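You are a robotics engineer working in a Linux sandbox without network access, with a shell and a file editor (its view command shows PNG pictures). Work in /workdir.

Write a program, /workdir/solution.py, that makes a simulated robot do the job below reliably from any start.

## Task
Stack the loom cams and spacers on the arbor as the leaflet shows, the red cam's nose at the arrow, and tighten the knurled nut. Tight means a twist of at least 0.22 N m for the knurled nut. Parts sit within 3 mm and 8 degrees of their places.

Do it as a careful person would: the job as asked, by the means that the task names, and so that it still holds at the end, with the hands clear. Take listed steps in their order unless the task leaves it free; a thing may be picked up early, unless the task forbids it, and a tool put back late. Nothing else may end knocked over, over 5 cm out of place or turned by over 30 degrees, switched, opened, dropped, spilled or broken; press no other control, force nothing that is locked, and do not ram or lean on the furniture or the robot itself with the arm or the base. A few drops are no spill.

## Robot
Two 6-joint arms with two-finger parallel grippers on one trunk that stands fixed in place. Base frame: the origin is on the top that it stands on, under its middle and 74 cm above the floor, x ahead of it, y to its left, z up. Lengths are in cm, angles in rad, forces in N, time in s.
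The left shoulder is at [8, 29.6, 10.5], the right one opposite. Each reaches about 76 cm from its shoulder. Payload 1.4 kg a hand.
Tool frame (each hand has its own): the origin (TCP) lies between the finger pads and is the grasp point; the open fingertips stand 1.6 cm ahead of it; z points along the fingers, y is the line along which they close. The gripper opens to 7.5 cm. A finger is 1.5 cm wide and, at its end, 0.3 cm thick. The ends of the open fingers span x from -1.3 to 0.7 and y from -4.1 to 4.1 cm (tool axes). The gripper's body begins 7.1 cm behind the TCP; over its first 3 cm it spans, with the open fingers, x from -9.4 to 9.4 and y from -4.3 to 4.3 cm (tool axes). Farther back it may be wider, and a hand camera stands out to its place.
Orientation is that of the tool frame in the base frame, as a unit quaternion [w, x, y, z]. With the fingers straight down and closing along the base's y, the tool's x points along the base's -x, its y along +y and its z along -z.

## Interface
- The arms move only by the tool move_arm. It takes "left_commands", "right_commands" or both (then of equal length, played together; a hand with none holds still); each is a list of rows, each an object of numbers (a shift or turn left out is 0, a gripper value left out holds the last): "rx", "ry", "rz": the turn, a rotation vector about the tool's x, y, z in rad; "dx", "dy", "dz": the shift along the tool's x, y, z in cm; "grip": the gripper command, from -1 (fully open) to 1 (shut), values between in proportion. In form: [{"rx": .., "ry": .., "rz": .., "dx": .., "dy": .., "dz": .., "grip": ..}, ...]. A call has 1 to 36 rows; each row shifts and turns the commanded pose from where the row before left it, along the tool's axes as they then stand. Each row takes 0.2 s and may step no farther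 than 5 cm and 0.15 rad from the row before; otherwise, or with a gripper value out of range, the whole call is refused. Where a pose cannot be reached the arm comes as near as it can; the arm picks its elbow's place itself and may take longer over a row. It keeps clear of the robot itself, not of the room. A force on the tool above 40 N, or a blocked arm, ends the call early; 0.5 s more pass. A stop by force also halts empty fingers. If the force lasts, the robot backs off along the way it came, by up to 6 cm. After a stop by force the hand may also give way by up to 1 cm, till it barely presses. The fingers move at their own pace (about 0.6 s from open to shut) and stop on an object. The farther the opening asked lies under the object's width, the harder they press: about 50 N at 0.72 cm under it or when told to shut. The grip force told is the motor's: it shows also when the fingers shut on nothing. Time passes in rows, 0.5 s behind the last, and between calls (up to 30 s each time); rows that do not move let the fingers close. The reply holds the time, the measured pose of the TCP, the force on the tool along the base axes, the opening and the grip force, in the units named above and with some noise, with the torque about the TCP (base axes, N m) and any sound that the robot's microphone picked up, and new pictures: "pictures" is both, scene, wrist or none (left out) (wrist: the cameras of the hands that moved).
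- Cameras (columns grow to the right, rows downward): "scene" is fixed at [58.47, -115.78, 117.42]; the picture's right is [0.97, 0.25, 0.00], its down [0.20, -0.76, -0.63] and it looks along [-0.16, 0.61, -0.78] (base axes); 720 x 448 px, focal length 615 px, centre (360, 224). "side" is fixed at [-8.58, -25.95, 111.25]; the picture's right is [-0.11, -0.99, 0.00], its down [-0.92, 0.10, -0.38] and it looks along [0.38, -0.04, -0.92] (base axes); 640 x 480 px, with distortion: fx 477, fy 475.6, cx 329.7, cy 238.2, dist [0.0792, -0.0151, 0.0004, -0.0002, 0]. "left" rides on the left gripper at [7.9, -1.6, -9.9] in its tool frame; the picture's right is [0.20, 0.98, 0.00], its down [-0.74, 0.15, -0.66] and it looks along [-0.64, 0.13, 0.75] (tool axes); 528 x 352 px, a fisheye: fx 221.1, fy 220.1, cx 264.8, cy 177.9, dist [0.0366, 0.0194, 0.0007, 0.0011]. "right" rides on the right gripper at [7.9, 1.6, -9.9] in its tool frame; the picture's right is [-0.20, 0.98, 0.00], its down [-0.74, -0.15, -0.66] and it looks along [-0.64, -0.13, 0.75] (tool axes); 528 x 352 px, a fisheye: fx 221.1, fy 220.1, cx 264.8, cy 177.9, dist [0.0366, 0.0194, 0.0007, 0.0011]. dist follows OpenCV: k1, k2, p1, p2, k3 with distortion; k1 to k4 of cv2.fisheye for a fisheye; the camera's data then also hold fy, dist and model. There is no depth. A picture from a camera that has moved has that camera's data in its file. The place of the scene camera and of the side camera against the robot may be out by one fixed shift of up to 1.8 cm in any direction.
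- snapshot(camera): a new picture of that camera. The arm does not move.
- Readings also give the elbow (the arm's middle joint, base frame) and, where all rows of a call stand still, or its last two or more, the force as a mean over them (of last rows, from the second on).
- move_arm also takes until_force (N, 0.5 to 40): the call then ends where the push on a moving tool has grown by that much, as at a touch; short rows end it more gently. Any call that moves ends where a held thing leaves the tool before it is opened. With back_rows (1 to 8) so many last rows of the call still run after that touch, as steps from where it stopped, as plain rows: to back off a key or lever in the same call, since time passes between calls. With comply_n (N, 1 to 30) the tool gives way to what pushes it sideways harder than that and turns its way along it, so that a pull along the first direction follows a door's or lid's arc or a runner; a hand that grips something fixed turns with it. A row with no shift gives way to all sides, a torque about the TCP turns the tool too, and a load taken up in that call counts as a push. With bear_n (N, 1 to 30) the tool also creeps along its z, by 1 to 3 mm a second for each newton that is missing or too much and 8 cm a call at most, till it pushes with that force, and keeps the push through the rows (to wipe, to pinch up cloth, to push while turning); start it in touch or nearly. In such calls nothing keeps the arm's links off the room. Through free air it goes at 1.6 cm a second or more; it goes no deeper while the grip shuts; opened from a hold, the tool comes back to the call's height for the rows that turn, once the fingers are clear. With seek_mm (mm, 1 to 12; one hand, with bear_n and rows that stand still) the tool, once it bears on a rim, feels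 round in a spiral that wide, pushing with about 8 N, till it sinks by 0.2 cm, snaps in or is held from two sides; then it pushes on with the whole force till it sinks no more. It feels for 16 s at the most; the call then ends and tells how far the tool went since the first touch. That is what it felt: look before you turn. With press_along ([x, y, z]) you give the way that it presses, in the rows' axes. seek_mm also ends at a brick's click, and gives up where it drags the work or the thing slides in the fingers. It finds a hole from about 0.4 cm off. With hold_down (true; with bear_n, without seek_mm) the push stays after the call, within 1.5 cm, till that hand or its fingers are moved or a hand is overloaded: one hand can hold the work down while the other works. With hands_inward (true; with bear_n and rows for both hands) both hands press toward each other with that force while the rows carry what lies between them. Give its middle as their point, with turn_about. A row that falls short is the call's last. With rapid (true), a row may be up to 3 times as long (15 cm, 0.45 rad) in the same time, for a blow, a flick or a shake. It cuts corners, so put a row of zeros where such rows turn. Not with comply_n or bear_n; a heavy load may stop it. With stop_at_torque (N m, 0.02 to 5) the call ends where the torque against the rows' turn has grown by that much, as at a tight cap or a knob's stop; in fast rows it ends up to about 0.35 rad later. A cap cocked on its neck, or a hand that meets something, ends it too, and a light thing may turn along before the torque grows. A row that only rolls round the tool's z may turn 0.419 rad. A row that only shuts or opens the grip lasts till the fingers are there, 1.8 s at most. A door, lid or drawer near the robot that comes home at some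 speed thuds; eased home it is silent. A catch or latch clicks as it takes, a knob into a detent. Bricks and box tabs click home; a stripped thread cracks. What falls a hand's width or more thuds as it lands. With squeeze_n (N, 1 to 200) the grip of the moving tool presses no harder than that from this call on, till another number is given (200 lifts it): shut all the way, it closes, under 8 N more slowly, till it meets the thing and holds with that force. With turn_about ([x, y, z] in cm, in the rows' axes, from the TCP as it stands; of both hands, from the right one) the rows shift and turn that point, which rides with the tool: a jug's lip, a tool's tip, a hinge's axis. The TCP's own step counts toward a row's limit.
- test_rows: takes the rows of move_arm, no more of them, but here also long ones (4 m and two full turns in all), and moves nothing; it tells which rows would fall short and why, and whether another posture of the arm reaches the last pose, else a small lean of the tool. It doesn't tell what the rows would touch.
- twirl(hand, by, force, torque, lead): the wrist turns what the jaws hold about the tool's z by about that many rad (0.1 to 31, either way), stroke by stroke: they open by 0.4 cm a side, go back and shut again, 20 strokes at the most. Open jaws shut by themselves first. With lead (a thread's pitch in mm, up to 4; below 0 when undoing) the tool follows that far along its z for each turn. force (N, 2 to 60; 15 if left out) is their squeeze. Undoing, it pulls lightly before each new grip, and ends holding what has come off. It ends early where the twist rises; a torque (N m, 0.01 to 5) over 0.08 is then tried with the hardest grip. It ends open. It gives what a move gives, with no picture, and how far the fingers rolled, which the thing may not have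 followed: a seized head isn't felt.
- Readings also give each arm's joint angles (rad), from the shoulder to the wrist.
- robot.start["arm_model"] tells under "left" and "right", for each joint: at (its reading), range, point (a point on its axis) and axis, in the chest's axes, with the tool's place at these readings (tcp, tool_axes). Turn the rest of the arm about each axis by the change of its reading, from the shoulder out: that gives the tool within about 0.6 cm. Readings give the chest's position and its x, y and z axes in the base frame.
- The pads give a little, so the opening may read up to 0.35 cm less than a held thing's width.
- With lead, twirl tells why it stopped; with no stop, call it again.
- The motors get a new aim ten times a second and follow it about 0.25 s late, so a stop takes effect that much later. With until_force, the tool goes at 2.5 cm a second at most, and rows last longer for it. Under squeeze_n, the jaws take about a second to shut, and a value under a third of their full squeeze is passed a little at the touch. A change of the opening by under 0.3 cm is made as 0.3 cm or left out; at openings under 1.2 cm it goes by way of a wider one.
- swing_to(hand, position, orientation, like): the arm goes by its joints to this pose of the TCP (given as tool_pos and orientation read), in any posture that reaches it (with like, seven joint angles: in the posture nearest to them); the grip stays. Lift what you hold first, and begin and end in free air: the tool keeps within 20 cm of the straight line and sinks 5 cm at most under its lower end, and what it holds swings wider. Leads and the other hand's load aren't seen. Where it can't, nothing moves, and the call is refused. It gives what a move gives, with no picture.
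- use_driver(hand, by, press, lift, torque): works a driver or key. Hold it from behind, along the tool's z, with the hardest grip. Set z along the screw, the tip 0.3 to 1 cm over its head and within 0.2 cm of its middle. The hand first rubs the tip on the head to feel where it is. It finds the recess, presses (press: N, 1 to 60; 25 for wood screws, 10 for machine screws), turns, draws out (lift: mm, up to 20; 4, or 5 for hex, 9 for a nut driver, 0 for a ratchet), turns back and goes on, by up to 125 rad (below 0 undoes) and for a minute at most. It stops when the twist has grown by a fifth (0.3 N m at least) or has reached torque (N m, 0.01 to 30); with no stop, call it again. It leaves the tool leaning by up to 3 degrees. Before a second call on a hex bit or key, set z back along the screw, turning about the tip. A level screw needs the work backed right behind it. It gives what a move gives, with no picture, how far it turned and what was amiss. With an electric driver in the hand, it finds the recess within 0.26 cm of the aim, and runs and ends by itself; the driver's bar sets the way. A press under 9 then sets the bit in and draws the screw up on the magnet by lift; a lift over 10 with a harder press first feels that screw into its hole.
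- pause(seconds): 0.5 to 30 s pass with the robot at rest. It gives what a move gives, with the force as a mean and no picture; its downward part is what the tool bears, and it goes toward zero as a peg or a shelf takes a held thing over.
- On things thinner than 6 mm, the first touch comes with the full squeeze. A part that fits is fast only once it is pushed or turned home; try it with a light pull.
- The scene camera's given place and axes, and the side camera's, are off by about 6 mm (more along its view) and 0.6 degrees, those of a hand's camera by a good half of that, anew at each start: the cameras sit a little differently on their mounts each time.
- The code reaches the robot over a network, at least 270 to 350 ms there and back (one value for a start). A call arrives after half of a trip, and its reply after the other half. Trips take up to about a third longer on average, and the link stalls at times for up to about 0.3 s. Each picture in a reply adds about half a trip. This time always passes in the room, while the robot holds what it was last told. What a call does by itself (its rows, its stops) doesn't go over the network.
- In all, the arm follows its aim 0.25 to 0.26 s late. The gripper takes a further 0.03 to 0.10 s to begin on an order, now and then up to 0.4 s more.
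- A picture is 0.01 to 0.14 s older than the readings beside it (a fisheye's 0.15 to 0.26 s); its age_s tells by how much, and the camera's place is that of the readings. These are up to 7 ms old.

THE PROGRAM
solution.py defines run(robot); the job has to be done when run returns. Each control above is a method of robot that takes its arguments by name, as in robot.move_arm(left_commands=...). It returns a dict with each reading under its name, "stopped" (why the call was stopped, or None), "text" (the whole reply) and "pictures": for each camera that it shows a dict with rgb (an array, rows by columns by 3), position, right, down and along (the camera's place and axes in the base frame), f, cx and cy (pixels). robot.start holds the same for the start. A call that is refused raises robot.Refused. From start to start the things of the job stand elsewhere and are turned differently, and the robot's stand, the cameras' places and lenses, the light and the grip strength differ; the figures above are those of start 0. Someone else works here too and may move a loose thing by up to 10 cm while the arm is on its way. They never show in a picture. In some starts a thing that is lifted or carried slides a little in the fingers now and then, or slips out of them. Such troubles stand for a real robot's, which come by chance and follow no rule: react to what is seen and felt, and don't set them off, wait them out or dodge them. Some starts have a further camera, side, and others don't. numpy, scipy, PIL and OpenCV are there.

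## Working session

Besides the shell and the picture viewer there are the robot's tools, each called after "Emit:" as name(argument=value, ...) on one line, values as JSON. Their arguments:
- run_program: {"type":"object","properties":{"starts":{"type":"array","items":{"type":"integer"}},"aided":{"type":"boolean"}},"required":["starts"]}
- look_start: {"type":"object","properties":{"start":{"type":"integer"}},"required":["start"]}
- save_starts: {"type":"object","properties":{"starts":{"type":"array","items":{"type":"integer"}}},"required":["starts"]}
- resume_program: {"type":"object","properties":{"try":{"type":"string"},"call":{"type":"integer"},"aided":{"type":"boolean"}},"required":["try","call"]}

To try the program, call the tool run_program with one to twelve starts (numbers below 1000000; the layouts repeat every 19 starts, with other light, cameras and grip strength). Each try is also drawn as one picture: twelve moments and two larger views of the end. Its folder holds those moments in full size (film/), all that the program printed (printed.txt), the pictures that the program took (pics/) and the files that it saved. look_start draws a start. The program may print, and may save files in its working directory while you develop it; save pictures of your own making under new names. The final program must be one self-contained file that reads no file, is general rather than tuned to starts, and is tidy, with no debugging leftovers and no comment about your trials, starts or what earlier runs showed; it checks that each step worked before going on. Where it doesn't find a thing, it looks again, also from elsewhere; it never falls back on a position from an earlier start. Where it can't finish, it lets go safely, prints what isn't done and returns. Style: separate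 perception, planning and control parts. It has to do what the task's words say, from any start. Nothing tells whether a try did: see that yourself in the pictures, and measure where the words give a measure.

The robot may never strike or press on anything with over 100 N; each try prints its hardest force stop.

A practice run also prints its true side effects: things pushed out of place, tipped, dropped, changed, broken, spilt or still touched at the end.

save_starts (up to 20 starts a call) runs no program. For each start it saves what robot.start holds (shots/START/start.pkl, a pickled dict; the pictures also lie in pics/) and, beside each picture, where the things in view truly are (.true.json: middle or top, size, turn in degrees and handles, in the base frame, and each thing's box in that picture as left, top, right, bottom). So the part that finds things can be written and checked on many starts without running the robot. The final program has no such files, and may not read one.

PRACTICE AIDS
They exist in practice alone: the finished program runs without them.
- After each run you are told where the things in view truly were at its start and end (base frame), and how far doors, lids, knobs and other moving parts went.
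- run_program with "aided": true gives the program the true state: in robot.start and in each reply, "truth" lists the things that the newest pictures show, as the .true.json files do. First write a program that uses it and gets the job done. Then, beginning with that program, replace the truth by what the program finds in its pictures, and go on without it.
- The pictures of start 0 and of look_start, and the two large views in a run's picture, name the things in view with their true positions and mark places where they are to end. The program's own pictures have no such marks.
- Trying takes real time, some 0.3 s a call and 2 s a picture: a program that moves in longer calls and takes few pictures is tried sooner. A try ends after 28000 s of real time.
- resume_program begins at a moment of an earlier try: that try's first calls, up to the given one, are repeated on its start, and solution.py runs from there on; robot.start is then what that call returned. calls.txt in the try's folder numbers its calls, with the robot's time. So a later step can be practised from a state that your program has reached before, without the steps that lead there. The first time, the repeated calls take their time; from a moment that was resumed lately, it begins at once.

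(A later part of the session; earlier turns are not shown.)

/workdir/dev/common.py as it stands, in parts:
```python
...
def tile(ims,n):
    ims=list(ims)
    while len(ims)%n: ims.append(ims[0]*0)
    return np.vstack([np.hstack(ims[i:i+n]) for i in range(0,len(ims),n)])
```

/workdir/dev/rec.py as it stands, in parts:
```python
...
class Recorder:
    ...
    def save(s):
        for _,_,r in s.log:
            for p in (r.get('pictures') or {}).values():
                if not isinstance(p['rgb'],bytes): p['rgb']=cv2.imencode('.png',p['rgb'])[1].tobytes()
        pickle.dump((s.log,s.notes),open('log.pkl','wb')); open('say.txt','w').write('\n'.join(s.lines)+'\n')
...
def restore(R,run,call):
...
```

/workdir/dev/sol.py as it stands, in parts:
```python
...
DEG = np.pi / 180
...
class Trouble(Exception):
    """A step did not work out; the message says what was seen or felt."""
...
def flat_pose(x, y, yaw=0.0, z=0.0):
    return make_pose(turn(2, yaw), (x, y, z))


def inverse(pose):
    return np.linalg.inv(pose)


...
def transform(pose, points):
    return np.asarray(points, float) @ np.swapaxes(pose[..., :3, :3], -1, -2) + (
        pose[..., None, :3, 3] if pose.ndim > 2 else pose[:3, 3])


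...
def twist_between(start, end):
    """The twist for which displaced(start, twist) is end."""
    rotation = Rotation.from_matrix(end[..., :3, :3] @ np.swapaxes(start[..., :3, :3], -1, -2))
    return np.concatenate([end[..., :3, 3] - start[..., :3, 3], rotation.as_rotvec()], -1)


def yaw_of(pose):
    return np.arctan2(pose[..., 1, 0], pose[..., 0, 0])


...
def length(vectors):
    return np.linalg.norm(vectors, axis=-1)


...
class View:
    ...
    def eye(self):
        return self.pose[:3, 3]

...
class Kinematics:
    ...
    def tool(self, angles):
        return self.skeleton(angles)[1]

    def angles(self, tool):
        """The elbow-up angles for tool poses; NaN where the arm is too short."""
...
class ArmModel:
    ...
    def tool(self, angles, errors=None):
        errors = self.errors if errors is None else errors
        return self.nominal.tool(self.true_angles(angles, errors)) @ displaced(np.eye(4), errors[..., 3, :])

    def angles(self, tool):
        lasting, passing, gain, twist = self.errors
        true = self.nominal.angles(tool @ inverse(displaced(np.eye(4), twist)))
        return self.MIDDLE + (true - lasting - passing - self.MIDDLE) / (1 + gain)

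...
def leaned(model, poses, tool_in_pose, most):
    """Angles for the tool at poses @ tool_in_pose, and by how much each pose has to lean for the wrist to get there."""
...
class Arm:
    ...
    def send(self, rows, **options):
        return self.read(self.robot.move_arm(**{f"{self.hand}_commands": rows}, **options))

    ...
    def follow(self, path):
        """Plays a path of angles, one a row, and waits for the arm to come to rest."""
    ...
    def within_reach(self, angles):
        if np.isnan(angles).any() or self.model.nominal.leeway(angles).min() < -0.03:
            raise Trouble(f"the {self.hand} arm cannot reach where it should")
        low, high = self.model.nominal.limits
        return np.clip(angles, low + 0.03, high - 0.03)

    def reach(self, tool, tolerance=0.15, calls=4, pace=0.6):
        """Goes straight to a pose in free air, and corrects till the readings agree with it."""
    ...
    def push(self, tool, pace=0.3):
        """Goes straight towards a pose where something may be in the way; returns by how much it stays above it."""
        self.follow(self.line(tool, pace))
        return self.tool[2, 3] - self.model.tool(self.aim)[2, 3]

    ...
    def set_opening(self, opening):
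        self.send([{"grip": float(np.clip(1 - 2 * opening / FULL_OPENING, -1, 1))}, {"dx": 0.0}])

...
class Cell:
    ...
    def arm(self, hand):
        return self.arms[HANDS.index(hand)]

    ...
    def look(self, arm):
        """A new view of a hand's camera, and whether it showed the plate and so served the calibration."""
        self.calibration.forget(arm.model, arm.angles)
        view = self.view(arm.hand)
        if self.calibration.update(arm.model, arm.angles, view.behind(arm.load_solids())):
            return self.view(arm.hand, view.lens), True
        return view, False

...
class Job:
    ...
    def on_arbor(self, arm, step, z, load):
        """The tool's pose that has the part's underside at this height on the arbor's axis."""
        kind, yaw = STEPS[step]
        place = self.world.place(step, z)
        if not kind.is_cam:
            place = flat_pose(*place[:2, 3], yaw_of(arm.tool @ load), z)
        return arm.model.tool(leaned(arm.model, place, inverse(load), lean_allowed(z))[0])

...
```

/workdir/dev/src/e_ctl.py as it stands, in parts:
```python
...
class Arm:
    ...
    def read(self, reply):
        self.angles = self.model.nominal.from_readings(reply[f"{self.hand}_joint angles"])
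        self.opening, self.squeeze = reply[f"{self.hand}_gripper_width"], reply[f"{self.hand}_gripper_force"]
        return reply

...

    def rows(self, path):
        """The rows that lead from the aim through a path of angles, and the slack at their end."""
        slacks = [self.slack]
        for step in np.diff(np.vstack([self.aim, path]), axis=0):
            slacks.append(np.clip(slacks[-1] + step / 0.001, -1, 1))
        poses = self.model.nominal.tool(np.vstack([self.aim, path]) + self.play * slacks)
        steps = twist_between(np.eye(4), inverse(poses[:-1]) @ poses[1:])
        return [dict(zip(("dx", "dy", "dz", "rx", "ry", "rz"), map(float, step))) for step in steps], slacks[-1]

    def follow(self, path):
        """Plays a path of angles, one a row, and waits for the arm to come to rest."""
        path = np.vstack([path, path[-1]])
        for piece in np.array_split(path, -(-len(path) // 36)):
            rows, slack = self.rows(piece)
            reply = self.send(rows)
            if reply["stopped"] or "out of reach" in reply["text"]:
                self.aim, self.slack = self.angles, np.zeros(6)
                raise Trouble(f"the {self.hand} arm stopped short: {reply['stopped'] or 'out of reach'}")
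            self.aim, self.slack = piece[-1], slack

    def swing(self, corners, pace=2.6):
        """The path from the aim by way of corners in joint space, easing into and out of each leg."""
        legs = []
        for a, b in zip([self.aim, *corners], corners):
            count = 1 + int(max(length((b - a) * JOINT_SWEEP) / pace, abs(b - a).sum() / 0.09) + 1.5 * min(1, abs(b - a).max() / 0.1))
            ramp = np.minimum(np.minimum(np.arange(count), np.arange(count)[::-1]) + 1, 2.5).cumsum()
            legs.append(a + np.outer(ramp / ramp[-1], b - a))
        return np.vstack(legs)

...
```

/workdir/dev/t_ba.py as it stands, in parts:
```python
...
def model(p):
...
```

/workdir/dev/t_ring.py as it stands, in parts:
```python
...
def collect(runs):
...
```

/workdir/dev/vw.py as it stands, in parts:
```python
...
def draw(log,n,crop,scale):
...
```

```bash
cd /workdir; cat dev/rec.py dev/e3.py dev/e4.py dev/vw.py dev/build.py dev/common.py dev/t_ring.py dev/t_ba.py dev/t_grasp.py; ls runs; ls runs/013_start15 | head -20
```

```text
import pickle, time, traceback, os
np.set_printoptions(precision=2, suppress=True, linewidth=200)
REC=None
class Recorder:
    def __init__(s, robot):
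        global REC
        s.robot=robot; s.start=robot.start; s.Refused=robot.Refused; s.log=[('start',{},robot.start)]; s.notes=[]; s.lines=[]; REC=s
    def __getattr__(s, name):
        def call(**k):
            r=getattr(s.robot,name)(**k); s.log.append((name,k,r))
            if r.get('stopped') or 'sound' in r.get('text','').lower() or 'heard' in r.get('text','').lower(): say('CALL',name,r.get('stopped'),[l for l in r['text'].split('\n') if 'sound' in l.lower() or 'heard' in l.lower()])
            return r
        return call
    def note(s,*a): s.notes.append((len(s.log)-1,*a))
    def save(s):
        for _,_,r in s.log:
            for p in (r.get('pictures') or {}).values():
                if not isinstance(p['rgb'],bytes): p['rgb']=cv2.imencode('.png',p['rgb'])[1].tobytes()
        pickle.dump((s.log,s.notes),open('log.pkl','wb')); open('say.txt','w').write('\n'.join(s.lines)+'\n')
def say(*a,view=None,show=()):
    if REC is None: return
    t=[r.get('t') for _,_,r in REC.log[-3:] if r.get('t') is not None]
    line=f"{len(REC.log)-1} t{t[-1] if t else 0:.0f} "+' '.join(f'{x:.2f}' if isinstance(x,(float,np.floating)) else str(np.r_[x[:3],x[3:]/DEG]) if isinstance(x,np.ndarray) and x.shape==(6,) else str(x) for x in a); REC.lines.append(line)
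    if JOB is not None and JOB.world.plate is not None: REC.note('state',get_state(JOB))
    if view is not None:
        pts=[]
        for O,pose in show:
            P=transform(pose,O.seen_from(transform(inverse(pose),view.eye))); pts.append((view.project(P),view.sees(P)))
        REC.note('view',line,view.pose.copy(),pts,[p for _,p in show])
JOB=None
def get_state(J):
    W=J.world; pp=lambda p:None if p is None else (KINDS.index(p.kind),p.pose.copy(),p.certainty,p.seen_closely)
    return dict(plate=W.plate,leaflet=W.leaflet,parts=[pp(p) for p in W.parts],stack=[KINDS.index(k) for k in W.stack],cov=J.cell.calibration.covariance.copy(),fixed=dict(J.cell.fixed_poses),
        arms=[dict(errors=a.model.errors.copy(),mount=a.model.mount,play=a.play,slack=a.slack,aim=a.aim,rest=a.rest,load=pp(a.load)) for a in J.cell.arms])
def restore(R,run,call):
    import glob
    log,N=pickle.load(open(glob.glob(f'/workdir/runs/{run}*/log.pkl')[0],'rb')); now=R.robot.start; st=log[0][2]
    for p in st['pictures'].values(): p['rgb']=cv2.imdecode(np.frombuffer(p['rgb'],np.uint8),1)
    R.start=st; R.log[0]=('start',{},st); J=Job(R); S=[n for n in N if n[1]=='state' and n[0]<=call][-1][2]; W=J.world; pp=lambda p:None if p is None else Part(KINDS[p[0]],*p[1:])
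    W.plate,W.leaflet,W.parts,W.stack=S['plate'],S['leaflet'],[pp(p) for p in S['parts']],[KINDS[k] for k in S['stack']]; J.cell.calibration.covariance=S['cov']; J.cell.fixed_poses=S['fixed']
    last=[r for _,_,r in log[:call+1] if 'left_joint angles' in r][-1]
    for a,s in zip(J.cell.arms,S['arms']):
        a.model.errors,a.model.mount,a.play,a.slack,a.aim,a.rest,a.load=s['errors'],s['mount'],s['play'],s['slack'],s['aim'],s['rest'],pp(s['load']); a.read(last)
    global JOB; JOB=J
    return J
def run(robot):
    global JOB
    R=Recorder(robot)
    try:
        JOB=J=Job(R); J.cell.prepare(); say('parts',[(p.kind.name[:3],p.pose[:2,3].round(1).tolist(),round(float(p.certainty),2)) for p in J.world.parts],J.world.plate[:2,3])
        for n in range(20):
            try:
                while len(J.world.stack)<8: J.stack(len(J.world.stack))
                arm=J.fetch(8); J.centre(arm,8,STUD_TOP+.45,.12); say('nut ready'); break
            except Trouble as e:
                say('TROUBLE',e); print(len(J.world.stack),e); J.recover()
    except Exception: print(traceback.format_exc()[-500:])
    print(R.lines[-1]); R.save()
def run(robot):
    R=Recorder(robot); J=restore(R,'013_start15',385); arm=[a for a in J.cell.arms if a.load][0]; step=8; h=arm.hand; W=J.world
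    def st(tag):
        r=[r for _,_,r in R.log if h+'_force' in r][-1]; J.cell.look(arm); T=[(t['centre'][2],t['yaw']) for t in R.log[-1][2]['truth'] if 'nut' in t['name']]
        print(tag,transform(inverse(W.plate),transform(arm.tool,(0,0,1.6))),round(arm.angles[5],3),round(arm.angles[5]-arm.aim[5],3),r[h+'_force'],r[h+'_ft_torque'][2],arm.opening,arm.squeeze,T,r['stopped'] or '')
    for z in (13.9,13.4):
        arm.push(J.on_arbor(arm,8,z,arm.load.pose)); st(z)
    load=arm.load.pose
    def spin(by,dz,**o):
        part=arm.model.tool(arm.aim)@load; n=int(abs(by)/.1)+1; y=yaw_of(part); z=part[2,3]
        P=np.array([flat_pose(*W.plate[:2,3],y-by*k/n,z+dz*k/n) for k in range(1,n+1)])
        arm.follow(arm.within_reach(leaned(arm.model,P,inverse(load),5*DEG)[0]))
    for i in range(7): spin(.52,-.02); st('s')
    arm.set_opening(4.6); st('open'); spin(-3.6,.3); st('back'); arm.set_opening(0); st('shut')
    for i in range(7): spin(.52,-.02); st('s')
    R.save()
"""python dev/vw.py RUN idx... : overlays of noted views"""
import sys,pickle,glob,cv2,numpy as np
sys.path.insert(0,'/workdir/dev'); from common import tile
def loadlog(run):
    log,N=pickle.load(open(glob.glob(f'/workdir/runs/{run}*/log.pkl')[0],'rb'))
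    for _,_,r in log:
        for p in (r.get('pictures') or {}).values():
            if isinstance(p['rgb'],bytes): p['rgb']=cv2.imdecode(np.frombuffer(p['rgb'],np.uint8),1)
    return log,N
def draw(log,n,crop,scale):
    i,_,line,pose,pts,_=n; j=i
    while not log[j][2].get('pictures'): j-=1
    im=list(log[j][2]['pictures'].values())[0]['rgb'][:,:,::-1]; im=cv2.resize(im,None,fx=scale,fy=scale,interpolation=cv2.INTER_CUBIC)
    for P,s in pts:
        for u,ok in zip(P,s):
            x,y=np.round((u+.5)*scale-.5).astype(int)
            if ok and 0<=x<im.shape[1]-1 and 0<=y<im.shape[0]-1: im[y:y+1+(scale>2),x:x+2]=(255,0,255)
    if crop: im=cv2.getRectSubPix(im,(int(2*crop*scale),)*2,tuple(map(float,pts[0][0].mean(0)*scale)))
    cv2.putText(im,line[:40],(3,14),0,.45,(0,0,255)); return im
if __name__=='__main__':
    a=sys.argv[1:]; crop=0; scale=1.5; cols=2
    if a[0]=='-c': crop=int(a[1]); scale=150/crop; cols=5; a=a[2:]
    ims=[]
    for x in a:
        if '_' in x: log,N=loadlog(x); continue
        ims+=[draw(log,n,crop,scale) for n in N if n[1]=='view' and (n[0]==int(x) if x.isdigit() else x in n[2])]
    cv2.imwrite('/workdir/v/a.png',tile(ims[:30],cols)); print(len(ims))
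import glob,sys
def source(): return ''.join(open(f).read() for f in sorted(glob.glob('/workdir/dev/src/*.py')))
if __name__=='__main__':
    s=source(); open('/workdir/dev/sol.py','w').write(s)
    if len(sys.argv)>1:
        extra=''.join('\n\n'+open(f).read() for f in sys.argv[1:] if f!='final')
        open('/workdir/solution.py','w').write(s+extra)
import pickle, cv2, numpy as np, json, glob
def load(s):
    return pickle.load(open(f'/workdir/shots/{s}/start.pkl','rb'))
def truth(s):
    th={}
    for f in glob.glob(f'/workdir/shots/{s}/pics/*.true.json'):
        for t in json.load(open(f))['things']:
            th[(t['name'],tuple(t['centre']))]=t
    return list(th.values())
def proj(p,X):
    X=np.asarray(X,float); sh=X.shape[:-1]
    R=np.array([p['right'],p['down'],p['along']],float)
    c=(X.reshape(-1,3)-np.array(p['position']))@R.T
    x=c[:,0]/c[:,2]; y=c[:,1]/c[:,2]
    m=p.get('model')
    if m=='fisheye':
        r=np.hypot(c[:,0],c[:,1]); t=np.arctan2(r,c[:,2]); k=p['dist']
        td=t*(1+k[0]*t**2+k[1]*t**4+k[2]*t**6+k[3]*t**8)
        x=c[:,0]/r*td; y=c[:,1]/r*td
    elif m=='radial':
        k1,k2,p1,p2,k3=p['dist']; r2=x*x+y*y; g=1+k1*r2+k2*r2*r2+k3*r2**3
        x,y=x*g+2*p1*x*y+p2*(r2+2*x*x), y*g+p1*(r2+2*y*y)+2*p2*x*y
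    return np.stack([p['f']*x+p['cx'],p.get('fy',p['f'])*y+p['cy']],-1).reshape(sh+(2,))
def tile(ims,n):
    ims=list(ims)
    while len(ims)%n: ims.append(ims[0]*0)
    return np.vstack([np.hstack(ims[i:i+n]) for i in range(0,len(ims),n)])
import sys,glob; sys.path.insert(0,'/workdir/dev')
from vw import *
KN=['red','yellow','green','blue','spacer','thrust','knurled']
def collect(runs):
    out=[]
    for run in runs:
        log,N=loadlog(run); kind=None
        for line in open(glob.glob(f'/workdir/runs/{run}*/say.txt')[0]): pass
        plans={int(l.split()[0]):l.split()[3] for l in open(glob.glob(f'/workdir/runs/{run}*/say.txt')[0]) if ' plan ' in l}
        for n in N:
            if n[1]=='view':
                ks=[k for k in plans if k<=n[0]]
                if ks: out.append((run,plans[max(ks)],n[2].split()[2],log,n))
    return out
if __name__=='__main__':
    D=collect(['013_start13','013_start8','013_start15','013_start0']); rng=np.random.default_rng(1); ims=[]
    for kind,what,c in (('spacer','load',6),('spacer','placed',6),('thrust','sight',3),('thrust','load',3),('knurled','sight',6),('knurled','load',6)):
        L=[d for d in D if d[1]==kind and d[2]==what]
        for i in np.linspace(0,len(L)-1,c).astype(int): ims.append(cv2.resize(draw(L[i][3],L[i][4],45,3),(250,250),interpolation=cv2.INTER_AREA))
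    cv2.imwrite('v/a.png',tile(ims,6))
import sys,pickle,glob; sys.path.insert(0,'/workdir/dev')
from sol import *
from show import overlay,tile
np.set_printoptions(precision=3,suppress=True,linewidth=200)
D=[d for d in pickle.load(open('/tmp/arb.pkl','rb')) if d[3].support>.74 and d[3].in_sight>.5]
P=dict(x=8.41,y=5.42,z=1.27,foot=0.3,ff=1.4,bf=1.4,lx=3.52,ly0=5.3,ly1=3.58,a0=4.87,a1=6.18,a2=7.92,aw=.5,ah=1.41,fr=2.6,fz=1.9,br=.55,bz=1.7,by=4.0,sw=.7,sz=11.9,tr=.4,tz=14.0)
def seg(c,n,contrast=(0,0,0),wall=0.):
    c=np.asarray(c,float); n=np.broadcast_to(n,len(c)-1); pts=[];tg=[]
    for a,d,m in zip(c,np.diff(c,axis=0),n):
        for i in range(m): pts.append(a+d*(i+1)/(m+1)); tg.append(d/length(d))
    return Outline(np.array(pts),np.array(tg),np.tile(contrast,(len(pts),1)),np.full(len(pts),wall))
def model(p):
    g=type('G',(),p); ar=[(g.a0,-g.aw),(g.a1,-g.aw),(g.a1,-g.ah),(g.a2,0),(g.a1,g.ah),(g.a1,g.aw),(g.a0,g.aw),(g.a0,-g.aw)]
    L=[('plate',seg(rectangle(-g.x,g.x,-g.y,g.y,g.z),[21,33,21,33],TEAL,g.z-g.foot)),('label',seg(rectangle(-g.lx,g.lx,-g.ly0,-g.ly1,1.4)[:4],[4,20,4],PALE)),('arrow',seg([(*c,1.4) for c in ar],[3,2,6,6,2,3,2],PALE)),('flange',seg(arc(g.fr,g.fz),1,PALE,g.fz-g.ff))]
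    for b in itertools.product((-7,7),(-g.by,g.by)): L.append(('bolt',seg(arc(g.br,g.bz,b,pieces=10),1,PALE,g.bz-g.bf)))
    for x,y in itertools.product((-g.sw,g.sw),repeat=2): L.append(('shank',seg([(x,y,3.4),(x,y,11.7)],12)))
    L.append(('top',seg(rectangle(-g.sw,g.sw,-g.sw,g.sw,g.sz),3))); L.append(('stud',seg(arc(g.tr,g.tz,pieces=14),1)))
    O=L[0][1]
    for _,o in L[1:]: O=O+o
    return O,np.concatenate([[n]*len(o.points) for n,o in L])
core=np.vstack([prism(rectangle(-.45,.45,-.45,.45,3),8.6)]); core2=prism(arc(.25,12,pieces=8),1.45)
poses={j:d[3].pose for j,d in enumerate(D)}
for d in D: d[2].image=d[2].image.astype(np.float32); d[2].base=list(d[2].occluders)
K=list(P); P0=np.array([P[k] for k in K])
for it in range(6):
    O,names=model(P); Os=[model({**P,k:P[k]+1e-3})[0] for k in K]; A=np.eye(len(K))/.3**2; b=A@(np.array([P[k] for k in K])-P0); st={n:[] for n in names}; sup={n:[] for n in names}
    for j,(k,i,v,g) in enumerate(D):
        v.occluders=v.base+[Solid(transform(poses[j],c)) for c in (core,core2)]
        f=fit_outline(v,O,poses[j],errors(1,1,1,.05,.05,.05),5 if it<2 else 2.5); T=poses[j]=f.pose; e=transform(inverse(T),v.eye); loc=O.seen_from(e); X=transform(T,loc)
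        E,ac,s=find_edges(v,X,O.tangents@T[:3,:3].T,O.contrasts,2); seen=v.sees(X); u=seen&(s>.02)
        r=lambda X:((v.project(X)-E)*ac).sum(-1)
        m=r(X); Jp=(r(transform(T@displaced(np.eye(4),1e-4*np.eye(6)),loc))-m)/1e-4; Jg=(np.array([r(transform(T,o.seen_from(e))) for o in Os])-m)/1e-3; Jg[abs(Jg)>200]=0
        w=u*np.minimum(s/.06,1)/(.44+2*m**2); Hpp=(Jp*w)@Jp.T; Hgp=(Jg*w)@Jp.T; G=Hgp@np.linalg.inv(Hpp); A+=(Jg*w)@Jg.T-G@Hgp.T; b+=(Jg*w)@m-G@((Jp*w)@m)
        for n in st: st[n]+=list(m[u&(names==n)]); sup[n]+=list((u&(abs(m)<1))[seen&(names==n)])
    dx=-np.linalg.solve(A,b)*1.4; P={k:P[k]+x for k,x in zip(K,dx)}
    print({k:round(float(x),3) for k,x in P.items()})
print(np.sqrt(np.diag(np.linalg.inv(A))))
for n in st: print(n,len(st[n]),'mean %.2f mad %.2f sup %.2f'%(np.median(st[n]),np.median(np.abs(st[n]))*1.48,np.mean(sup[n])))
pickle.dump((P,poses),open('/tmp/ba.pkl','wb'))
ims=[overlay(v,[(O,poses[j])],transform(poses[j],(0,0,11.5)),36,4,f'{k[4:]} {i}') for j,(k,i,v,g) in enumerate(D) if j%4==0][:24]
cv2.imwrite('v/a.png',tile(ims,6))
import sys,pickle,glob,time; sys.path.insert(0,'/workdir/dev')
from sol import *
from common import load,truth
np.set_printoptions(precision=2,suppress=True,linewidth=200)
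NM={'cam spacer':SPACER,'thrust collar':COLLAR,'knurled nut':NUT}
rng=np.random.default_rng(0)
for s in map(int,sys.argv[1:]):
    st=load(s); M=[ArmModel(st,h) for h in HANDS]; T=truth(s); W=World()
    V=[View(p,View.told_pose(p),W.MAST+[x for m in M for x in m.solids(m.nominal.from_readings(st[m.hand+'_joint angles']),7.5)],(25,0)) for c,p in st['pictures'].items() if c not in HANDS]
    f=max([f for f in map(find_plate,V) if f],key=lambda f:f.support*f.in_sight**.5,default=None)
    if not f or f.support<.45: print(s,'no plate'); continue
    W.plate=f.pose; L=[t for t in T if 'leaflet' in t['name']][0]; W.leaflet=max([find_leaflet(v,W.plate@flat_pose(0,31),(22,10,16*DEG)) for v in V],key=lambda x:x[1])[0]
    cams=[RED,YELLOW,GREEN,BLUE]; rng.shuffle(cams)
    for t in T:
        if t is L or 'leaflet' in t['name']: continue
        k=NM.get(t['name']) or cams.pop(); c=np.array(t['centre'])*(1,1,0)-1.2*k.is_cam*bearing(t['yaw']*DEG); W.parts.append(Part(k,flat_pose(*c[:2],t['yaw']*DEG)))
    rest={m:plan_rest(m,m.nominal.from_readings(st[m.hand+'_joint angles']),m.hand_spheres(7.5),W.fixtures(),W.plate) for m in M}; out=f'{s} sup {f.support:.2f}:'; t0=time.time()
    for step,(k,_) in enumerate(STEPS):
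        P=[p for p in W.parts if p.kind is k]
        if P:
            G=GraspPlanner(W,step,{m:W.fixtures()+W.next_benches()+W.arbor()+W.loose(P[0])+o.solids(rest[o],7.5) for m,o in zip(M,M[::-1])})
            try: g,spot=G.choose(P[0].pose,rng); out+=f" {k.name[:3]} {g.model.hand[0]}{np.arcsin(g.pose[2,0])/DEG:.0f} {G.cost:.1f}{'*' if spot is not None else ''}{'n' if g.opening<2*k.radius+1.5 else ''} |"
            except Trouble as e: out+=f' {k.name[:3]} FAIL |'
            W.parts.remove(P[0])
        W.stack.append(k)
    print(out,f'{time.time()-t0:.0f}s')
002_start5
003_start5
004_start5
005_start5
006_start5
007_start1
008_start0
008_start12
008_start13
008_start15
008_start17
008_start18
008_start3
008_start4
008_start6
008_start8
009_start4
010_start13
011_start13
011_start15
011_start3
011_start8
012_start13
013_start0
013_start13
013_start15
013_start8
014_start13
015_start15
016_start15
calls.txt
film
film.png
log.pkl
pics
printed.txt
say.txt
solution.py
```

```bash
cd /workdir; cat runs/016_start15/printed.txt | head -60; tail -5 runs/016_start15/calls.txt | cut -c1-300; ls runs/016_start15/film runs/016_start15/pics | head -40
```

```text
13.9 [ 0.09 -0.03 13.96] -1.936 0.002 [0.5, 0.7, 0.0] -0.07 3.44 52.2 [(15.0, -78.0)] 
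13.4 [ 0.05 -0.   13.44] -1.937 0.002 [-2.7, 3.0, -3.9] -0.04 3.44 52.2 [(14.5, -78.0)] 
s [-0.04 -0.01 13.45] -1.422 -0.009 [-2.6, 2.1, -3.7] -0.01 3.44 51.7 [(14.5, -108.0)] 
s [-0.06  0.09 13.51] -0.922 -0.004 [-2.8, 2.3, -3.4] 0.07 3.44 52.1 [(14.6, -137.0)] 
s [-0.03 -0.01 13.56] -0.452 -0.006 [-1.7, 2.6, -3.6] 0.02 3.44 51.7 [(14.6, -167.0)] 
s [ 0.03  0.05 13.49] 0.007 -0.009 [-2.6, 2.3, -3.7] 0.01 3.44 51.9 [(14.5, 163.0)] 
s [ 0.02  0.08 13.53] 0.468 -0.011 [2.0, -0.8, 0.4] 0.05 3.44 51.8 [(14.6, 134.0)] 
s [ 0.04  0.08 13.42] 0.948 -0.005 [2.9, -2.6, 0.7] 0.06 3.44 52.0 [(14.5, 104.0)] 
s [ 0.01  0.02 13.29] 1.442 -0.01 [2.8, -2.5, 0.6] 0.03 3.44 52.2 [(14.3, 74.0)] 
open [ 0.07  0.04 13.57] 1.454 0.002 [2.1, -2.9, 2.9] 0.05 4.64 0.0 [(14.2, 74.0)] 
back [ 0.18  0.03 13.88] -1.89 0.008 [2.8, -0.4, 1.9] -0.07 4.64 0.1 [(14.2, 74.0)] 
shut [ 0.17 -0.03 13.91] -1.897 0.001 [2.4, 0.5, 0.6] -0.05 3.44 52.2 [(14.2, 74.0)] 
s [ 0.12 -0.09 13.9 ] -1.381 -0.007 [-2.8, 1.4, 0.5] 0.06 3.44 51.9 [(14.2, 44.0)] 
s [ 0.03 -0.15 13.92] -0.89 -0.008 [-3.2, 1.6, -0.8] 0.08 3.44 52.6 [(14.2, 15.0)] 
s [-0.04 -0.11 13.88] -0.417 -0.007 [-1.5, 3.4, -0.3] 0.08 3.44 51.9 [(14.2, -15.0)] 
s [-0.12 -0.05 13.84] 0.049 -0.003 [-0.7, 3.5, 1.7] 0.09 3.44 52.0 [(14.1, -45.0)] 
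s [-0.18  0.02 13.82] 0.511 -0.005 [5.4, -0.4, 4.3] 0.13 3.44 51.7 [(14.1, -74.0)] 
s [-0.19  0.13 13.8 ] 0.984 -0.007 [4.0, -1.3, 3.9] 0.09 3.44 52.0 [(14.1, -104.0)] 
s [-0.15  0.18 13.81] 1.48 -0.01 [2.8, -1.7, 3.9] 0.08 3.44 51.8 [(14.1, -134.0)] 
420 877.8 s snapshot
421 880.2 s move_arm
422 880.6 s snapshot
423 883.0 s move_arm
424 883.4 s snapshot
runs/016_start15/film:
00_826s.png
01_826s.png
02_826s.png
03_869s.png
04_869s.png
05_869s.png
06_869s.png
07_869s.png
08_869s.png
09_884s.png
10_884s.png
11_884s.png

runs/016_start15/pics:
438_left.json
438_left.png
440_left.json
440_left.png
442_left.json
442_left.png
444_left.json
444_left.png
446_left.json
446_left.png
448_left.json
448_left.png
450_left.json
450_left.png
452_left.json
452_left.png
454_left.json
454_left.png
456_left.json
456_left.png
458_left.json
458_left.png
461_left.json
461_left.png
463_left.json
```

View /workdir/runs/016_start15/film.png

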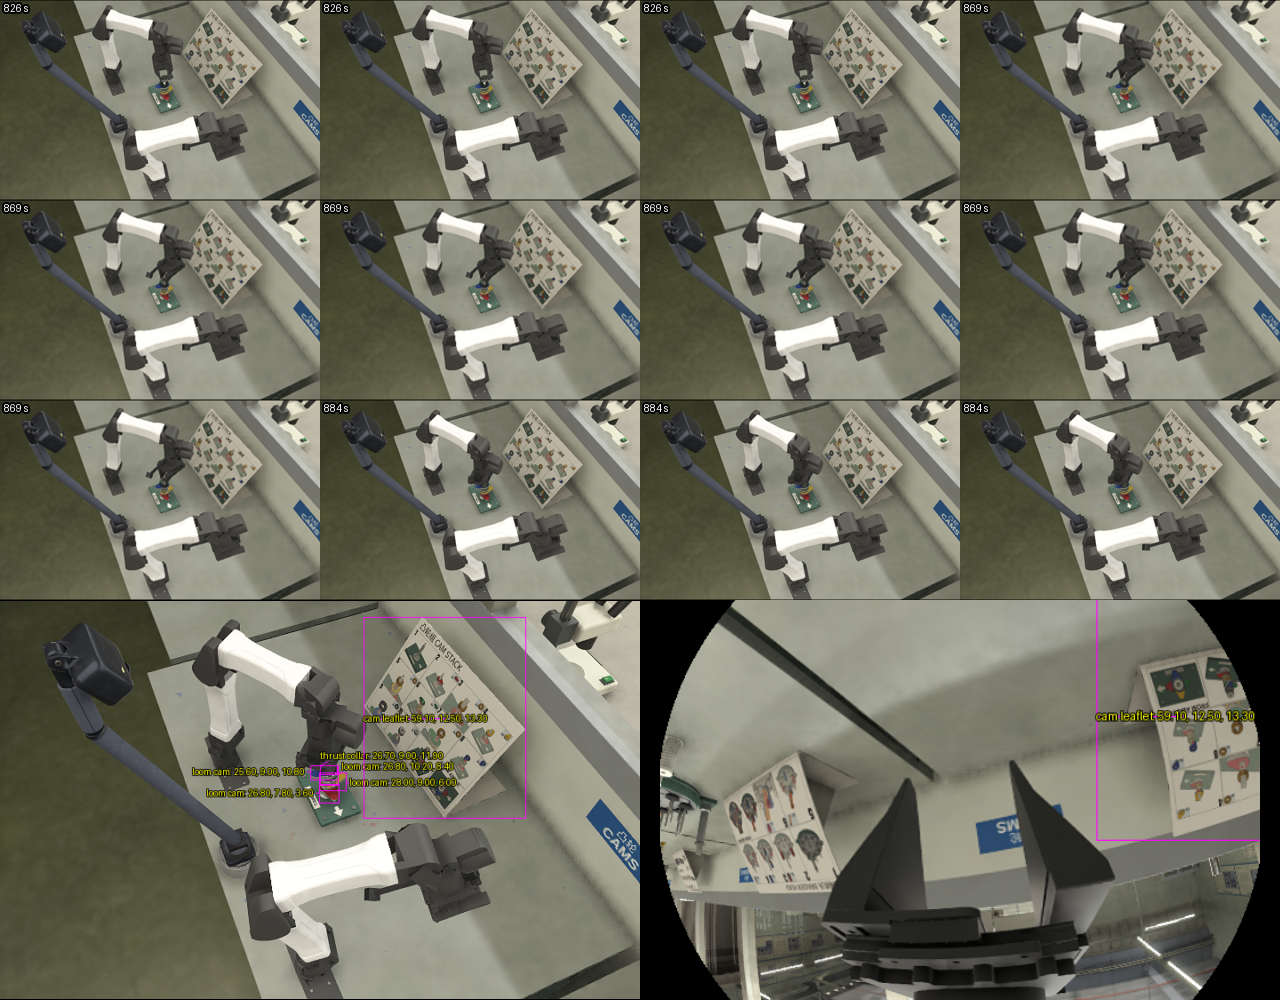

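```bash
cd /workdir; cat > dev/e4.py <<'EOF'
def run(robot):
    R=Recorder(robot); J=restore(R,'013_start15',385); arm=[a for a in J.cell.arms if a.load][0]; step=8; h=arm.hand; W=J.world
    def st(tag,look=True):
        r=[r for _,_,r in R.log if h+'_force' in r][-1]; T=[]
        if look: J.cell.look(arm); T=[(t['centre'][2],t['yaw']) for t in R.log[-1][2]['truth'] if 'nut' in t['name']]
        print(tag,transform(inverse(W.plate),transform(arm.tool,(0,0,1.6))),round(arm.angles[5],3),round(arm.angles[5]-arm.aim[5],3),r[h+'_force'][2],r[h+'_ft_torque'][2],arm.opening,arm.squeeze,T,r['stopped'] or '')
        return T[0][0] if T else None
    try:
        for z in (13.9,13.2):
            arm.push(J.on_arbor(arm,8,z,arm.load.pose)); st(z)
        load=arm.load.pose
        def spin(by,dz,**o):
            part=arm.model.tool(arm.aim)@load; n=int(abs(by)/.13)+1; y=yaw_of(part); z=part[2,3]
            P=np.array([flat_pose(*W.plate[:2,3],y-by*k/n,z+dz*k/n) for k in range(1,n+1)])
            arm.follow(arm.within_reach(leaned(arm.model,P,inverse(load),5*DEG)[0]))
        spin(3.7,-.1); nz=st('first')
        for k in range(14):
            arm.set_opening(4.6); tip=transform(arm.tool,(0,0,1.6))[2]
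            spin(-3.7,(nz-.9+.55)-tip)
            arm.send([{'grip':1.0}],squeeze_n=10); arm.send([{'dx':0.0}]*3); st('shut',False)
            if nz>13.45: spin(3.7,-.1); nz=st('stroke')
            else:
                for i in range(5): spin(.74,-.02); nz=st('s')
                if abs([r for _,_,r in R.log if h+'_force' in r][-1][h+'_ft_torque'][2])>.2: break
    except Exception: print(traceback.format_exc()[-400:])
    R.save()
EOF
python dev/build.py dev/rec.py dev/e4.py
```

```text
(no output)
```

Emit:
resume_program(try="013_start15", call=385, aided=true)

```text
start 15: the program ran to its end; ended at 840 s after 8 calls; force stops 0; side effects: none; picture: runs/017_start15/film.png
truly, at the start (base frame, cm): loom cam middle [37.2, 20.5, 0.6], turned -113.0 degrees; cam spacer middle [18.7, 11.8, 0.6], turned -71.0 degrees; loom cam middle [20.7, -14.0, 0.6], turned -15.0 degrees; cam spacer middle [42.0, 29.6, 0.6], turned -169.0 degrees; loom cam middle [25.2, 31.1, 0.6], turned -73.0 degrees; cam spacer middle [11.7, 2.6, 0.6], turned -112.0 degrees; loom cam middle [42.0, -3.5, 0.6], turned -130.0 degrees; thrust collar middle [30.8, -28.1, 0.5], turned -40.0 degrees; knurled nut middle [36.0, -16.3, 0.9], turned -144.0 degrees; cam leaflet middle [59.1, 12.5, 13.3], turned -87.0 degrees
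truly, at the end (base frame, cm): loom cam middle [26.8, 7.8, 3.6], turned -90.0 degrees; loom cam middle [28.0, 9.0, 6.0], turned 0.0 degrees; loom cam middle [26.8, 10.2, 8.4], turned 90.0 degrees; loom cam middle [25.6, 9.0, 10.8], turned -179.0 degrees; thrust collar middle [26.7, 9.0, 11.9], turned -162.0 degrees; knurled nut middle [26.8, 9.0, 14.1], turned 70.0 degrees; cam leaflet middle [59.1, 12.5, 13.3], turned -87.0 degrees
13.9 [ 0.07 -0.05 13.85] -1.941 -0.003 -0.6 -0.07 3.44 52.2 [(14.9, -78.0)] 
13.2 [-0.02  0.03 13.15] -1.943 -0.001 -4.0 -0.04 3.44 51.8 [(14.2, -78.0)] 
first [-0.    0.04 13.11] 1.487 -0.02 0.1 0.07 3.44 52.0 [(14.1, 70.0)] 
~^^^^^^^^^^^^^^^^^^^^^^^^^^^^^^^^^^^^^^^^^^^^^^
  File "solution.py", line 1493, in call
    r=getattr(s.robot,name)(**k); s.log.append((name,k,r))
           ~~~~~~~~~~~~^^
Refused: row 1 steps farther than a row can; nothing moved
```

```bash
cd /workdir; python - <<'EOF'
import re
p='dev/src/e_ctl.py'; s=open(p).read()
a=s.index('    def rows(self, path):'); b=s.index('    def swing(self')
s=s[:a]+'''    def rows(self, path):
        """The rows that lead from the aim through a path of angles, and the slack at their end."""
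        slack, commands = self.slack, [self.aim + self.play * self.slack]
        for before, angles in zip([self.aim, *path], path):
            slack = np.clip(slack + (angles - before) / 0.001, -1, 1)
            command = angles + self.play * slack
            step = twist_between(*self.model.nominal.tool([commands[-1], command]))
            count = 1 + int(max(length(step[:3]) / 4.5, length(step[3:]) / 0.14))
            commands += list(np.linspace(commands[-1], command, count + 1)[1:])
        poses = self.model.nominal.tool(commands)
        steps = twist_between(np.eye(4), inverse(poses[:-1]) @ poses[1:])
        return [dict(zip(("dx", "dy", "dz", "rx", "ry", "rz"), map(float, step))) for step in steps], slack

    def follow(self, path):
        """Plays a path of angles, one a row, and waits for the arm to come to rest."""
        rows, slack = self.rows([*path, path[-1]])
        for first in range(0, len(rows), 36):
            reply = self.send(rows[first:first + 36])
            if reply["stopped"] or "out of reach" in reply["text"]:
                self.aim, self.slack = self.angles, np.zeros(6)
                raise Trouble(f"the {self.hand} arm stopped short: {reply['stopped'] or 'out of reach'}")
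        self.aim, self.slack = path[-1], slack

'''+s[b:]
open(p,'w').write(s)
EOF
python dev/build.py dev/rec.py dev/e4.py
```

```text
(no output)
```

Emit:
resume_program(try="013_start15", call=385, aided=true)

```text
start 15: the program ran to its end; ended at 1045 s after 79 calls; force stops 0; side effects: wj cam nut is still touched; picture: runs/018_start15/film.png
truly, at the start (base frame, cm): loom cam middle [37.2, 20.5, 0.6], turned -113.0 degrees; cam spacer middle [18.7, 11.8, 0.6], turned -71.0 degrees; loom cam middle [20.7, -14.0, 0.6], turned -15.0 degrees; cam spacer middle [42.0, 29.6, 0.6], turned -169.0 degrees; loom cam middle [25.2, 31.1, 0.6], turned -73.0 degrees; cam spacer middle [11.7, 2.6, 0.6], turned -112.0 degrees; loom cam middle [42.0, -3.5, 0.6], turned -130.0 degrees; thrust collar middle [30.8, -28.1, 0.5], turned -40.0 degrees; knurled nut middle [36.0, -16.3, 0.9], turned -144.0 degrees; cam leaflet middle [59.1, 12.5, 13.3], turned -87.0 degrees
truly, at the end (base frame, cm): loom cam middle [26.8, 7.8, 3.6], turned -90.0 degrees; loom cam middle [28.0, 9.0, 6.0], turned 0.0 degrees; loom cam middle [26.8, 10.2, 8.4], turned 90.0 degrees; loom cam middle [25.6, 9.0, 10.8], turned -180.0 degrees; thrust collar middle [26.7, 9.0, 11.9], turned -162.0 degrees; knurled nut middle [26.8, 9.0, 13.3], turned -86.0 degrees; cam leaflet middle [59.1, 12.5, 13.3], turned -87.0 degrees
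13.9 [ 0.09 -0.03 13.96] -1.936 0.002 0.0 -0.07 3.44 52.2 [(15.0, -78.0)] 
13.2 [-0.03  0.02 13.28] -1.943 -0.004 -3.4 -0.04 3.44 52.2 [(14.3, -78.0)] 
first [ 0.01  0.03 13.09] 1.497 -0.015 0.8 0.03 3.44 51.8 [(14.1, 69.0)] 
shut [ 0.09 -0.08 13.78] -1.939 -0.0 0.9 -0.1 3.48 10.4 [] 
stroke [-0.13  0.19 13.76] 1.494 -0.017 3.3 0.03 3.48 10.7 [(14.0, -142.0)] 
shut [ 0.17 -0.05 13.69] -1.941 0.001 1.7 -0.05 3.48 11.0 [] 
stroke [-0.22  0.28 13.58] 1.496 -0.014 1.6 0.08 3.48 11.2 [(13.9, 6.0)] 
shut [ 0.18 -0.05 13.63] -1.941 0.001 1.9 -0.07 3.48 9.5 [] 
stroke [-0.22  0.28 13.61] 1.492 -0.017 2.3 0.11 3.48 10.1 [(13.8, 156.0)] 
shut [ 0.22 -0.08 13.37] -1.944 -0.001 1.1 -0.05 3.48 10.8 [] 
stroke [-0.28  0.31 13.33] 1.489 -0.021 -0.4 0.04 3.48 10.9 [(13.8, -54.0)] 
shut [ 0.12 -0.02 13.46] -1.943 -0.0 2.2 -0.07 3.48 10.4 [] 
stroke [-0.18  0.21 13.42] 1.494 -0.016 0.4 0.06 3.48 10.3 [(13.7, 96.0)] 
shut [ 0.28 -0.03 13.38] -1.944 -0.002 1.6 -0.05 3.48 11.0 [] 
stroke [-0.29  0.32 13.26] 1.487 -0.024 2.1 0.07 3.48 10.6 [(13.6, -114.0)] 
shut [ 0.23  0.   13.25] -1.95 -0.006 0.2 -0.05 3.48 10.7 [] 
stroke [-0.31  0.35 13.15] 1.489 -0.02 1.5 0.1 3.48 10.5 [(13.5, 36.0)] 
shut [ 0.25 -0.09 13.26] -1.951 -0.007 1.3 -0.04 3.48 10.0 [] 
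stroke [-0.34  0.35 13.23] 1.484 -0.026 2.2 0.08 3.48 10.7 [(13.4, -173.0)] 
shut [ 0.25 -0.07 13.14] -1.951 -0.006 1.8 0.01 3.48 10.8 [] 
s [ 0.19 -0.32 13.18] -1.223 -0.018 -0.8 0.03 3.48 10.8 [(13.4, 145.0)] 
s [-0.09 -0.35 13.15] -0.538 -0.019 -0.9 0.02 3.48 10.7 [(13.4, 103.0)] 
s [-0.36 -0.18 13.11] 0.124 -0.015 -0.5 0.08 3.48 10.6 [(13.3, 61.0)] 
s [-0.44  0.11 13.08] 0.789 -0.017 2.0 0.07 3.48 11.1 [(13.3, 19.0)] 
s [-0.31  0.32 13.07] 1.484 -0.025 1.8 0.07 3.48 11.0 [(13.3, -23.0)] 
shut [ 0.25 -0.05 12.92] -1.95 -0.005 2.1 -0.08 3.48 11.1 [] 
s [ 0.22 -0.33 12.98] -1.23 -0.025 0.0 0.14 3.48 10.7 [(13.3, -64.0)] 
s [-0.15 -0.96 12.99] -0.553 -0.034 -1.0 0.24 3.48 10.2 [(13.3, -86.0)] 
s [-1.47 -1.1  13.18] 0.126 -0.013 1.4 0.05 3.0 5.3 [(13.3, -86.0)] 
.model,P,inverse(load),5*DEG)[0]))
    ~~~~~~~~~~^^^^^^^^^^^^^^^^^^^^^^^^^^^^^^^^^^^^^^^^^^^^^^^^^^^^^^^^^^^^^^
  File "solution.py", line 1104, in follow
    raise Trouble(f"the {self.hand} arm stopped short: {reply['stopped'] or 'out of reach'}")
<run_path>.Trouble: the left arm stopped short: stopped in row 3 (left hand): the held thing left the tool; the commanded pose is now the measured one
```

```bash
cd /workdir; cat > dev/e4.py <<'EOF'
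def run(robot):
    R=Recorder(robot); J=restore(R,'013_start15',385); arm=[a for a in J.cell.arms if a.load][0]; step=8; h=arm.hand; W=J.world
    last=lambda:[r for _,_,r in R.log if h+'_force' in r][-1]
    def st(tag,look=True,show=True):
        r=last(); T=[]
        if look: J.cell.look(arm); T=[(t['centre'][2],t['yaw']) for t in R.log[-1][2]['truth'] if 'nut' in t['name']]
        if show: print(tag,transform(inverse(W.plate),transform(arm.tool,(0,0,1.6))),round(arm.angles[5],3),round(arm.angles[5]-arm.aim[5],3),r[h+'_force'][2],r[h+'_ft_torque'][2],arm.opening,arm.squeeze,T,r['stopped'] or '',[l for l in r['text'].split('\n') if 'crack' in l or 'sound' in l] or '')
        return T[0][0] if T else None
    try:
        for z in (13.9,13.2):
            arm.push(J.on_arbor(arm,8,z,arm.load.pose))
        load=arm.load.pose
        def path(by,z):
            part=arm.model.tool(arm.aim)@load; n=int(abs(by)/.125)+1; y=yaw_of(part); z0=part[2,3]
            P=np.array([flat_pose(*W.plate[:2,3],y-by*k/n,z0+(z-z0)*k/n) for k in range(1,n+1)])
            return arm.within_reach(leaned(arm.model,P,inverse(load),5*DEG)[0])
        arm.follow(path(3.7,13.1)); nz=st('first')
        for k in range(14):
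            arm.set_opening(4.6); arm.follow(path(-3.7,13.1)); arm.reach(J.on_arbor(arm,8,13.1,load),.1,3)
            arm.set_opening(0); st('shut',False,k in (0,4,8))
            if nz>13.35: arm.follow(path(3.7,13.1)); nz=st('stroke',True,k in (0,4,8))
            else:
                for i in range(30):
                    arm.follow(path(.12,13.1)); st('s')
                    if 'crack' in last()['text']: break
                break
    except Exception: print(traceback.format_exc()[-300:])
    R.save()
EOF
python dev/build.py dev/rec.py dev/e4.py
```

```text
(no output)
```

Emit:
resume_program(try="013_start15", call=385, aided=true)

```text
start 15: the program ran to its end; ended at 1094 s after 136 calls; force stops 0; side effects: wj cam nut is still touched; picture: runs/019_start15/film.png
truly, at the start (base frame, cm): loom cam middle [37.2, 20.5, 0.6], turned -113.0 degrees; cam spacer middle [18.7, 11.8, 0.6], turned -71.0 degrees; loom cam middle [20.7, -14.0, 0.6], turned -15.0 degrees; cam spacer middle [42.0, 29.6, 0.6], turned -169.0 degrees; loom cam middle [25.2, 31.1, 0.6], turned -73.0 degrees; cam spacer middle [11.7, 2.6, 0.6], turned -112.0 degrees; loom cam middle [42.0, -3.5, 0.6], turned -130.0 degrees; thrust collar middle [30.8, -28.1, 0.5], turned -40.0 degrees; knurled nut middle [36.0, -16.3, 0.9], turned -144.0 degrees; cam leaflet middle [59.1, 12.5, 13.3], turned -87.0 degrees
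truly, at the end (base frame, cm): loom cam middle [26.8, 7.8, 3.6], turned -90.0 degrees; loom cam middle [28.0, 9.0, 6.0], turned -1.0 degrees; loom cam middle [26.8, 10.2, 8.4], turned 89.0 degrees; loom cam middle [25.6, 9.0, 10.8], turned 179.0 degrees; thrust collar middle [26.7, 9.0, 11.9], turned -164.0 degrees; knurled nut middle [26.8, 9.0, 13.3], turned -107.0 degrees; cam leaflet middle [59.1, 12.5, 13.3], turned -87.0 degrees
.09 3.44 51.9 [(14.0, -143.0)]  
shut [ 0.1  0.1 13.1] -1.911 -0.01 2.2 -0.09 3.44 51.7 []  
stroke [-0.24  0.29 13.07] 1.532 -0.016 2.8 0.06 3.44 51.7 [(13.7, 92.0)]  
shut [ 0.03  0.06 13.27] -1.895 0.001 3.4 -0.05 3.4 52.5 []  
stroke [-0.12  0.17 13.25] 1.545 -0.008 3.3 0.03 3.4 51.9 [(13.3, -33.0)]  
s [ 0.08 -0.01 12.97] -1.784 -0.02 -1.8 0.08 3.4 52.2 [(13.3, -40.0)]  
s [ 0.09 -0.02 12.97] -1.655 -0.018 -3.5 0.09 3.4 52.0 [(13.3, -47.0)]  
s [ 0.07 -0.02 12.95] -1.536 -0.019 -1.9 0.12 3.4 51.9 [(13.3, -54.0)]  
s [ 0.06 -0.05 12.99] -1.419 -0.019 -4.2 0.11 3.4 52.1 [(13.3, -60.0)]  
s [ 0.06 -0.04 12.95] -1.319 -0.032 -2.3 0.13 3.4 51.6 [(13.3, -66.0)]  
s [ 0.04 -0.06 12.97] -1.204 -0.032 -2.4 0.16 3.4 51.9 [(13.3, -73.0)]  
s [ 0.04 -0.07 12.96] -1.091 -0.033 -3.8 0.23 3.4 51.9 [(13.3, -79.0)]  
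s [ 0.02 -0.07 12.97] -0.984 -0.038 -2.7 0.29 3.4 51.7 [(13.3, -86.0)]  
s [ 0.01 -0.07 12.97] -0.88 -0.045 -4.1 0.41 3.4 51.8 [(13.3, -92.0)]  
s [-0.01 -0.06 12.98] -0.787 -0.061 -4.3 0.52 3.4 52.2 [(13.3, -98.0)]  
s [-0.02  0.02 12.98] -0.684 -0.067 -2.6 0.56 3.44 52.1 [(13.3, -101.0)]  
s [-0.02  0.05 12.98] -0.585 -0.076 -2.9 0.69 3.44 51.7 [(13.3, -103.0)]  
s [-0.03  0.05 12.98] -0.483 -0.082 -2.8 0.77 3.44 51.8 [(13.3, -104.0)]  
s [-0.05 -0.01 12.99] -0.356 -0.062 -4.3 0.51 3.44 51.8 [(13.3, -105.0)]  
s [-0.02  0.07 12.99] -0.262 -0.076 -4.2 0.68 3.4 51.6 [(13.3, -105.0)]  
s [-0.03  0.05 12.99] -0.152 -0.072 -2.8 0.55 3.4 51.5 [(13.3, -105.0)]  
s [-0.06  0.03 13.  ] -0.056 -0.082 -4.0 0.75 3.44 52.6 [(13.3, -105.0)]  
s [-0.12 -0.01 13.01] 0.063 -0.069 0.9 0.62 3.44 52.0 [(13.3, -105.0)]  
s [-0.09  0.04 13.01] 0.173 -0.068 1.8 0.59 3.44 52.0 [(13.3, -105.0)]  
s [ 0.02  0.11 12.99] 0.278 -0.07 2.3 0.62 3.4 51.5 [(13.3, -106.0)]  
s [-0.07  0.05 13.01] 0.382 -0.073 2.4 0.65 3.44 52.0 [(13.3, -106.0)]  
s [-0.09  0.05 12.98] 0.478 -0.085 1.5 0.76 3.44 52.4 [(13.3, -106.0)]  
s [-0.01  0.07 13.01] 0.614 -0.057 1.2 0.53 3.44 52.0 [(13.3, -106.0)]  
s [-0.02  0.06 12.98] 0.705 -0.076 2.4 0.69 3.4 51.8 [(13.3, -106.0)]  
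s [-0.01  0.06 13.01] 0.826 -0.066 1.5 0.58 3.44 51.9 [(13.3, -106.0)]  
s [-0.07  0.07 13.02] 0.922 -0.082 -0.7 0.73 3.44 52.8 [(13.3, -107.0)]  
s [-0.09  0.06 13.01] 1.056 -0.06 2.1 0.5 3.44 52.0 [(13.3, -107.0)]  
s [-0.04  0.05 12.99] 1.168 -0.064 1.2 0.58 3.4 51.6 [(13.3, -107.0)]  
s [ 0.02  0.01 12.99] 1.271 -0.076 2.1 0.62 3.4 52.4 [(13.3, -107.0)]  
s [-0.05  0.05 13.01] 1.388 -0.076 2.1 0.7 3.44 52.4 [(13.3, -107.0)]
```

```bash
cd /workdir; export OMP_NUM_THREADS=1 OPENBLAS_NUM_THREADS=1; cat > dev/t_ring2.py <<'EOF'
import sys; sys.path.insert(0,'/workdir/dev')
from t_ring import *
D=collect(['013_start13','013_start8','013_start15','013_start0']); ims=[]
for kind,what,c in (('spacer','sight',6),('spacer','load',6),('spacer','placed',6),('knurled','load',3),('thrust','load',3)):
    L=[d for d in D if d[1]==kind and d[2]==what]
    for i in np.linspace(0,len(L)-1,c).astype(int):
        n=list(L[i][4]); P=n[4]; n[4]=[(P[0][0],P[0][1]&False)]
        ims.append(cv2.resize(draw(L[i][3],n,40,3),(220,220),interpolation=cv2.INTER_AREA))
cv2.imwrite('v/a.png',tile(ims,6))
EOF
python dev/t_ring2.py
```

```text
(no output)
```

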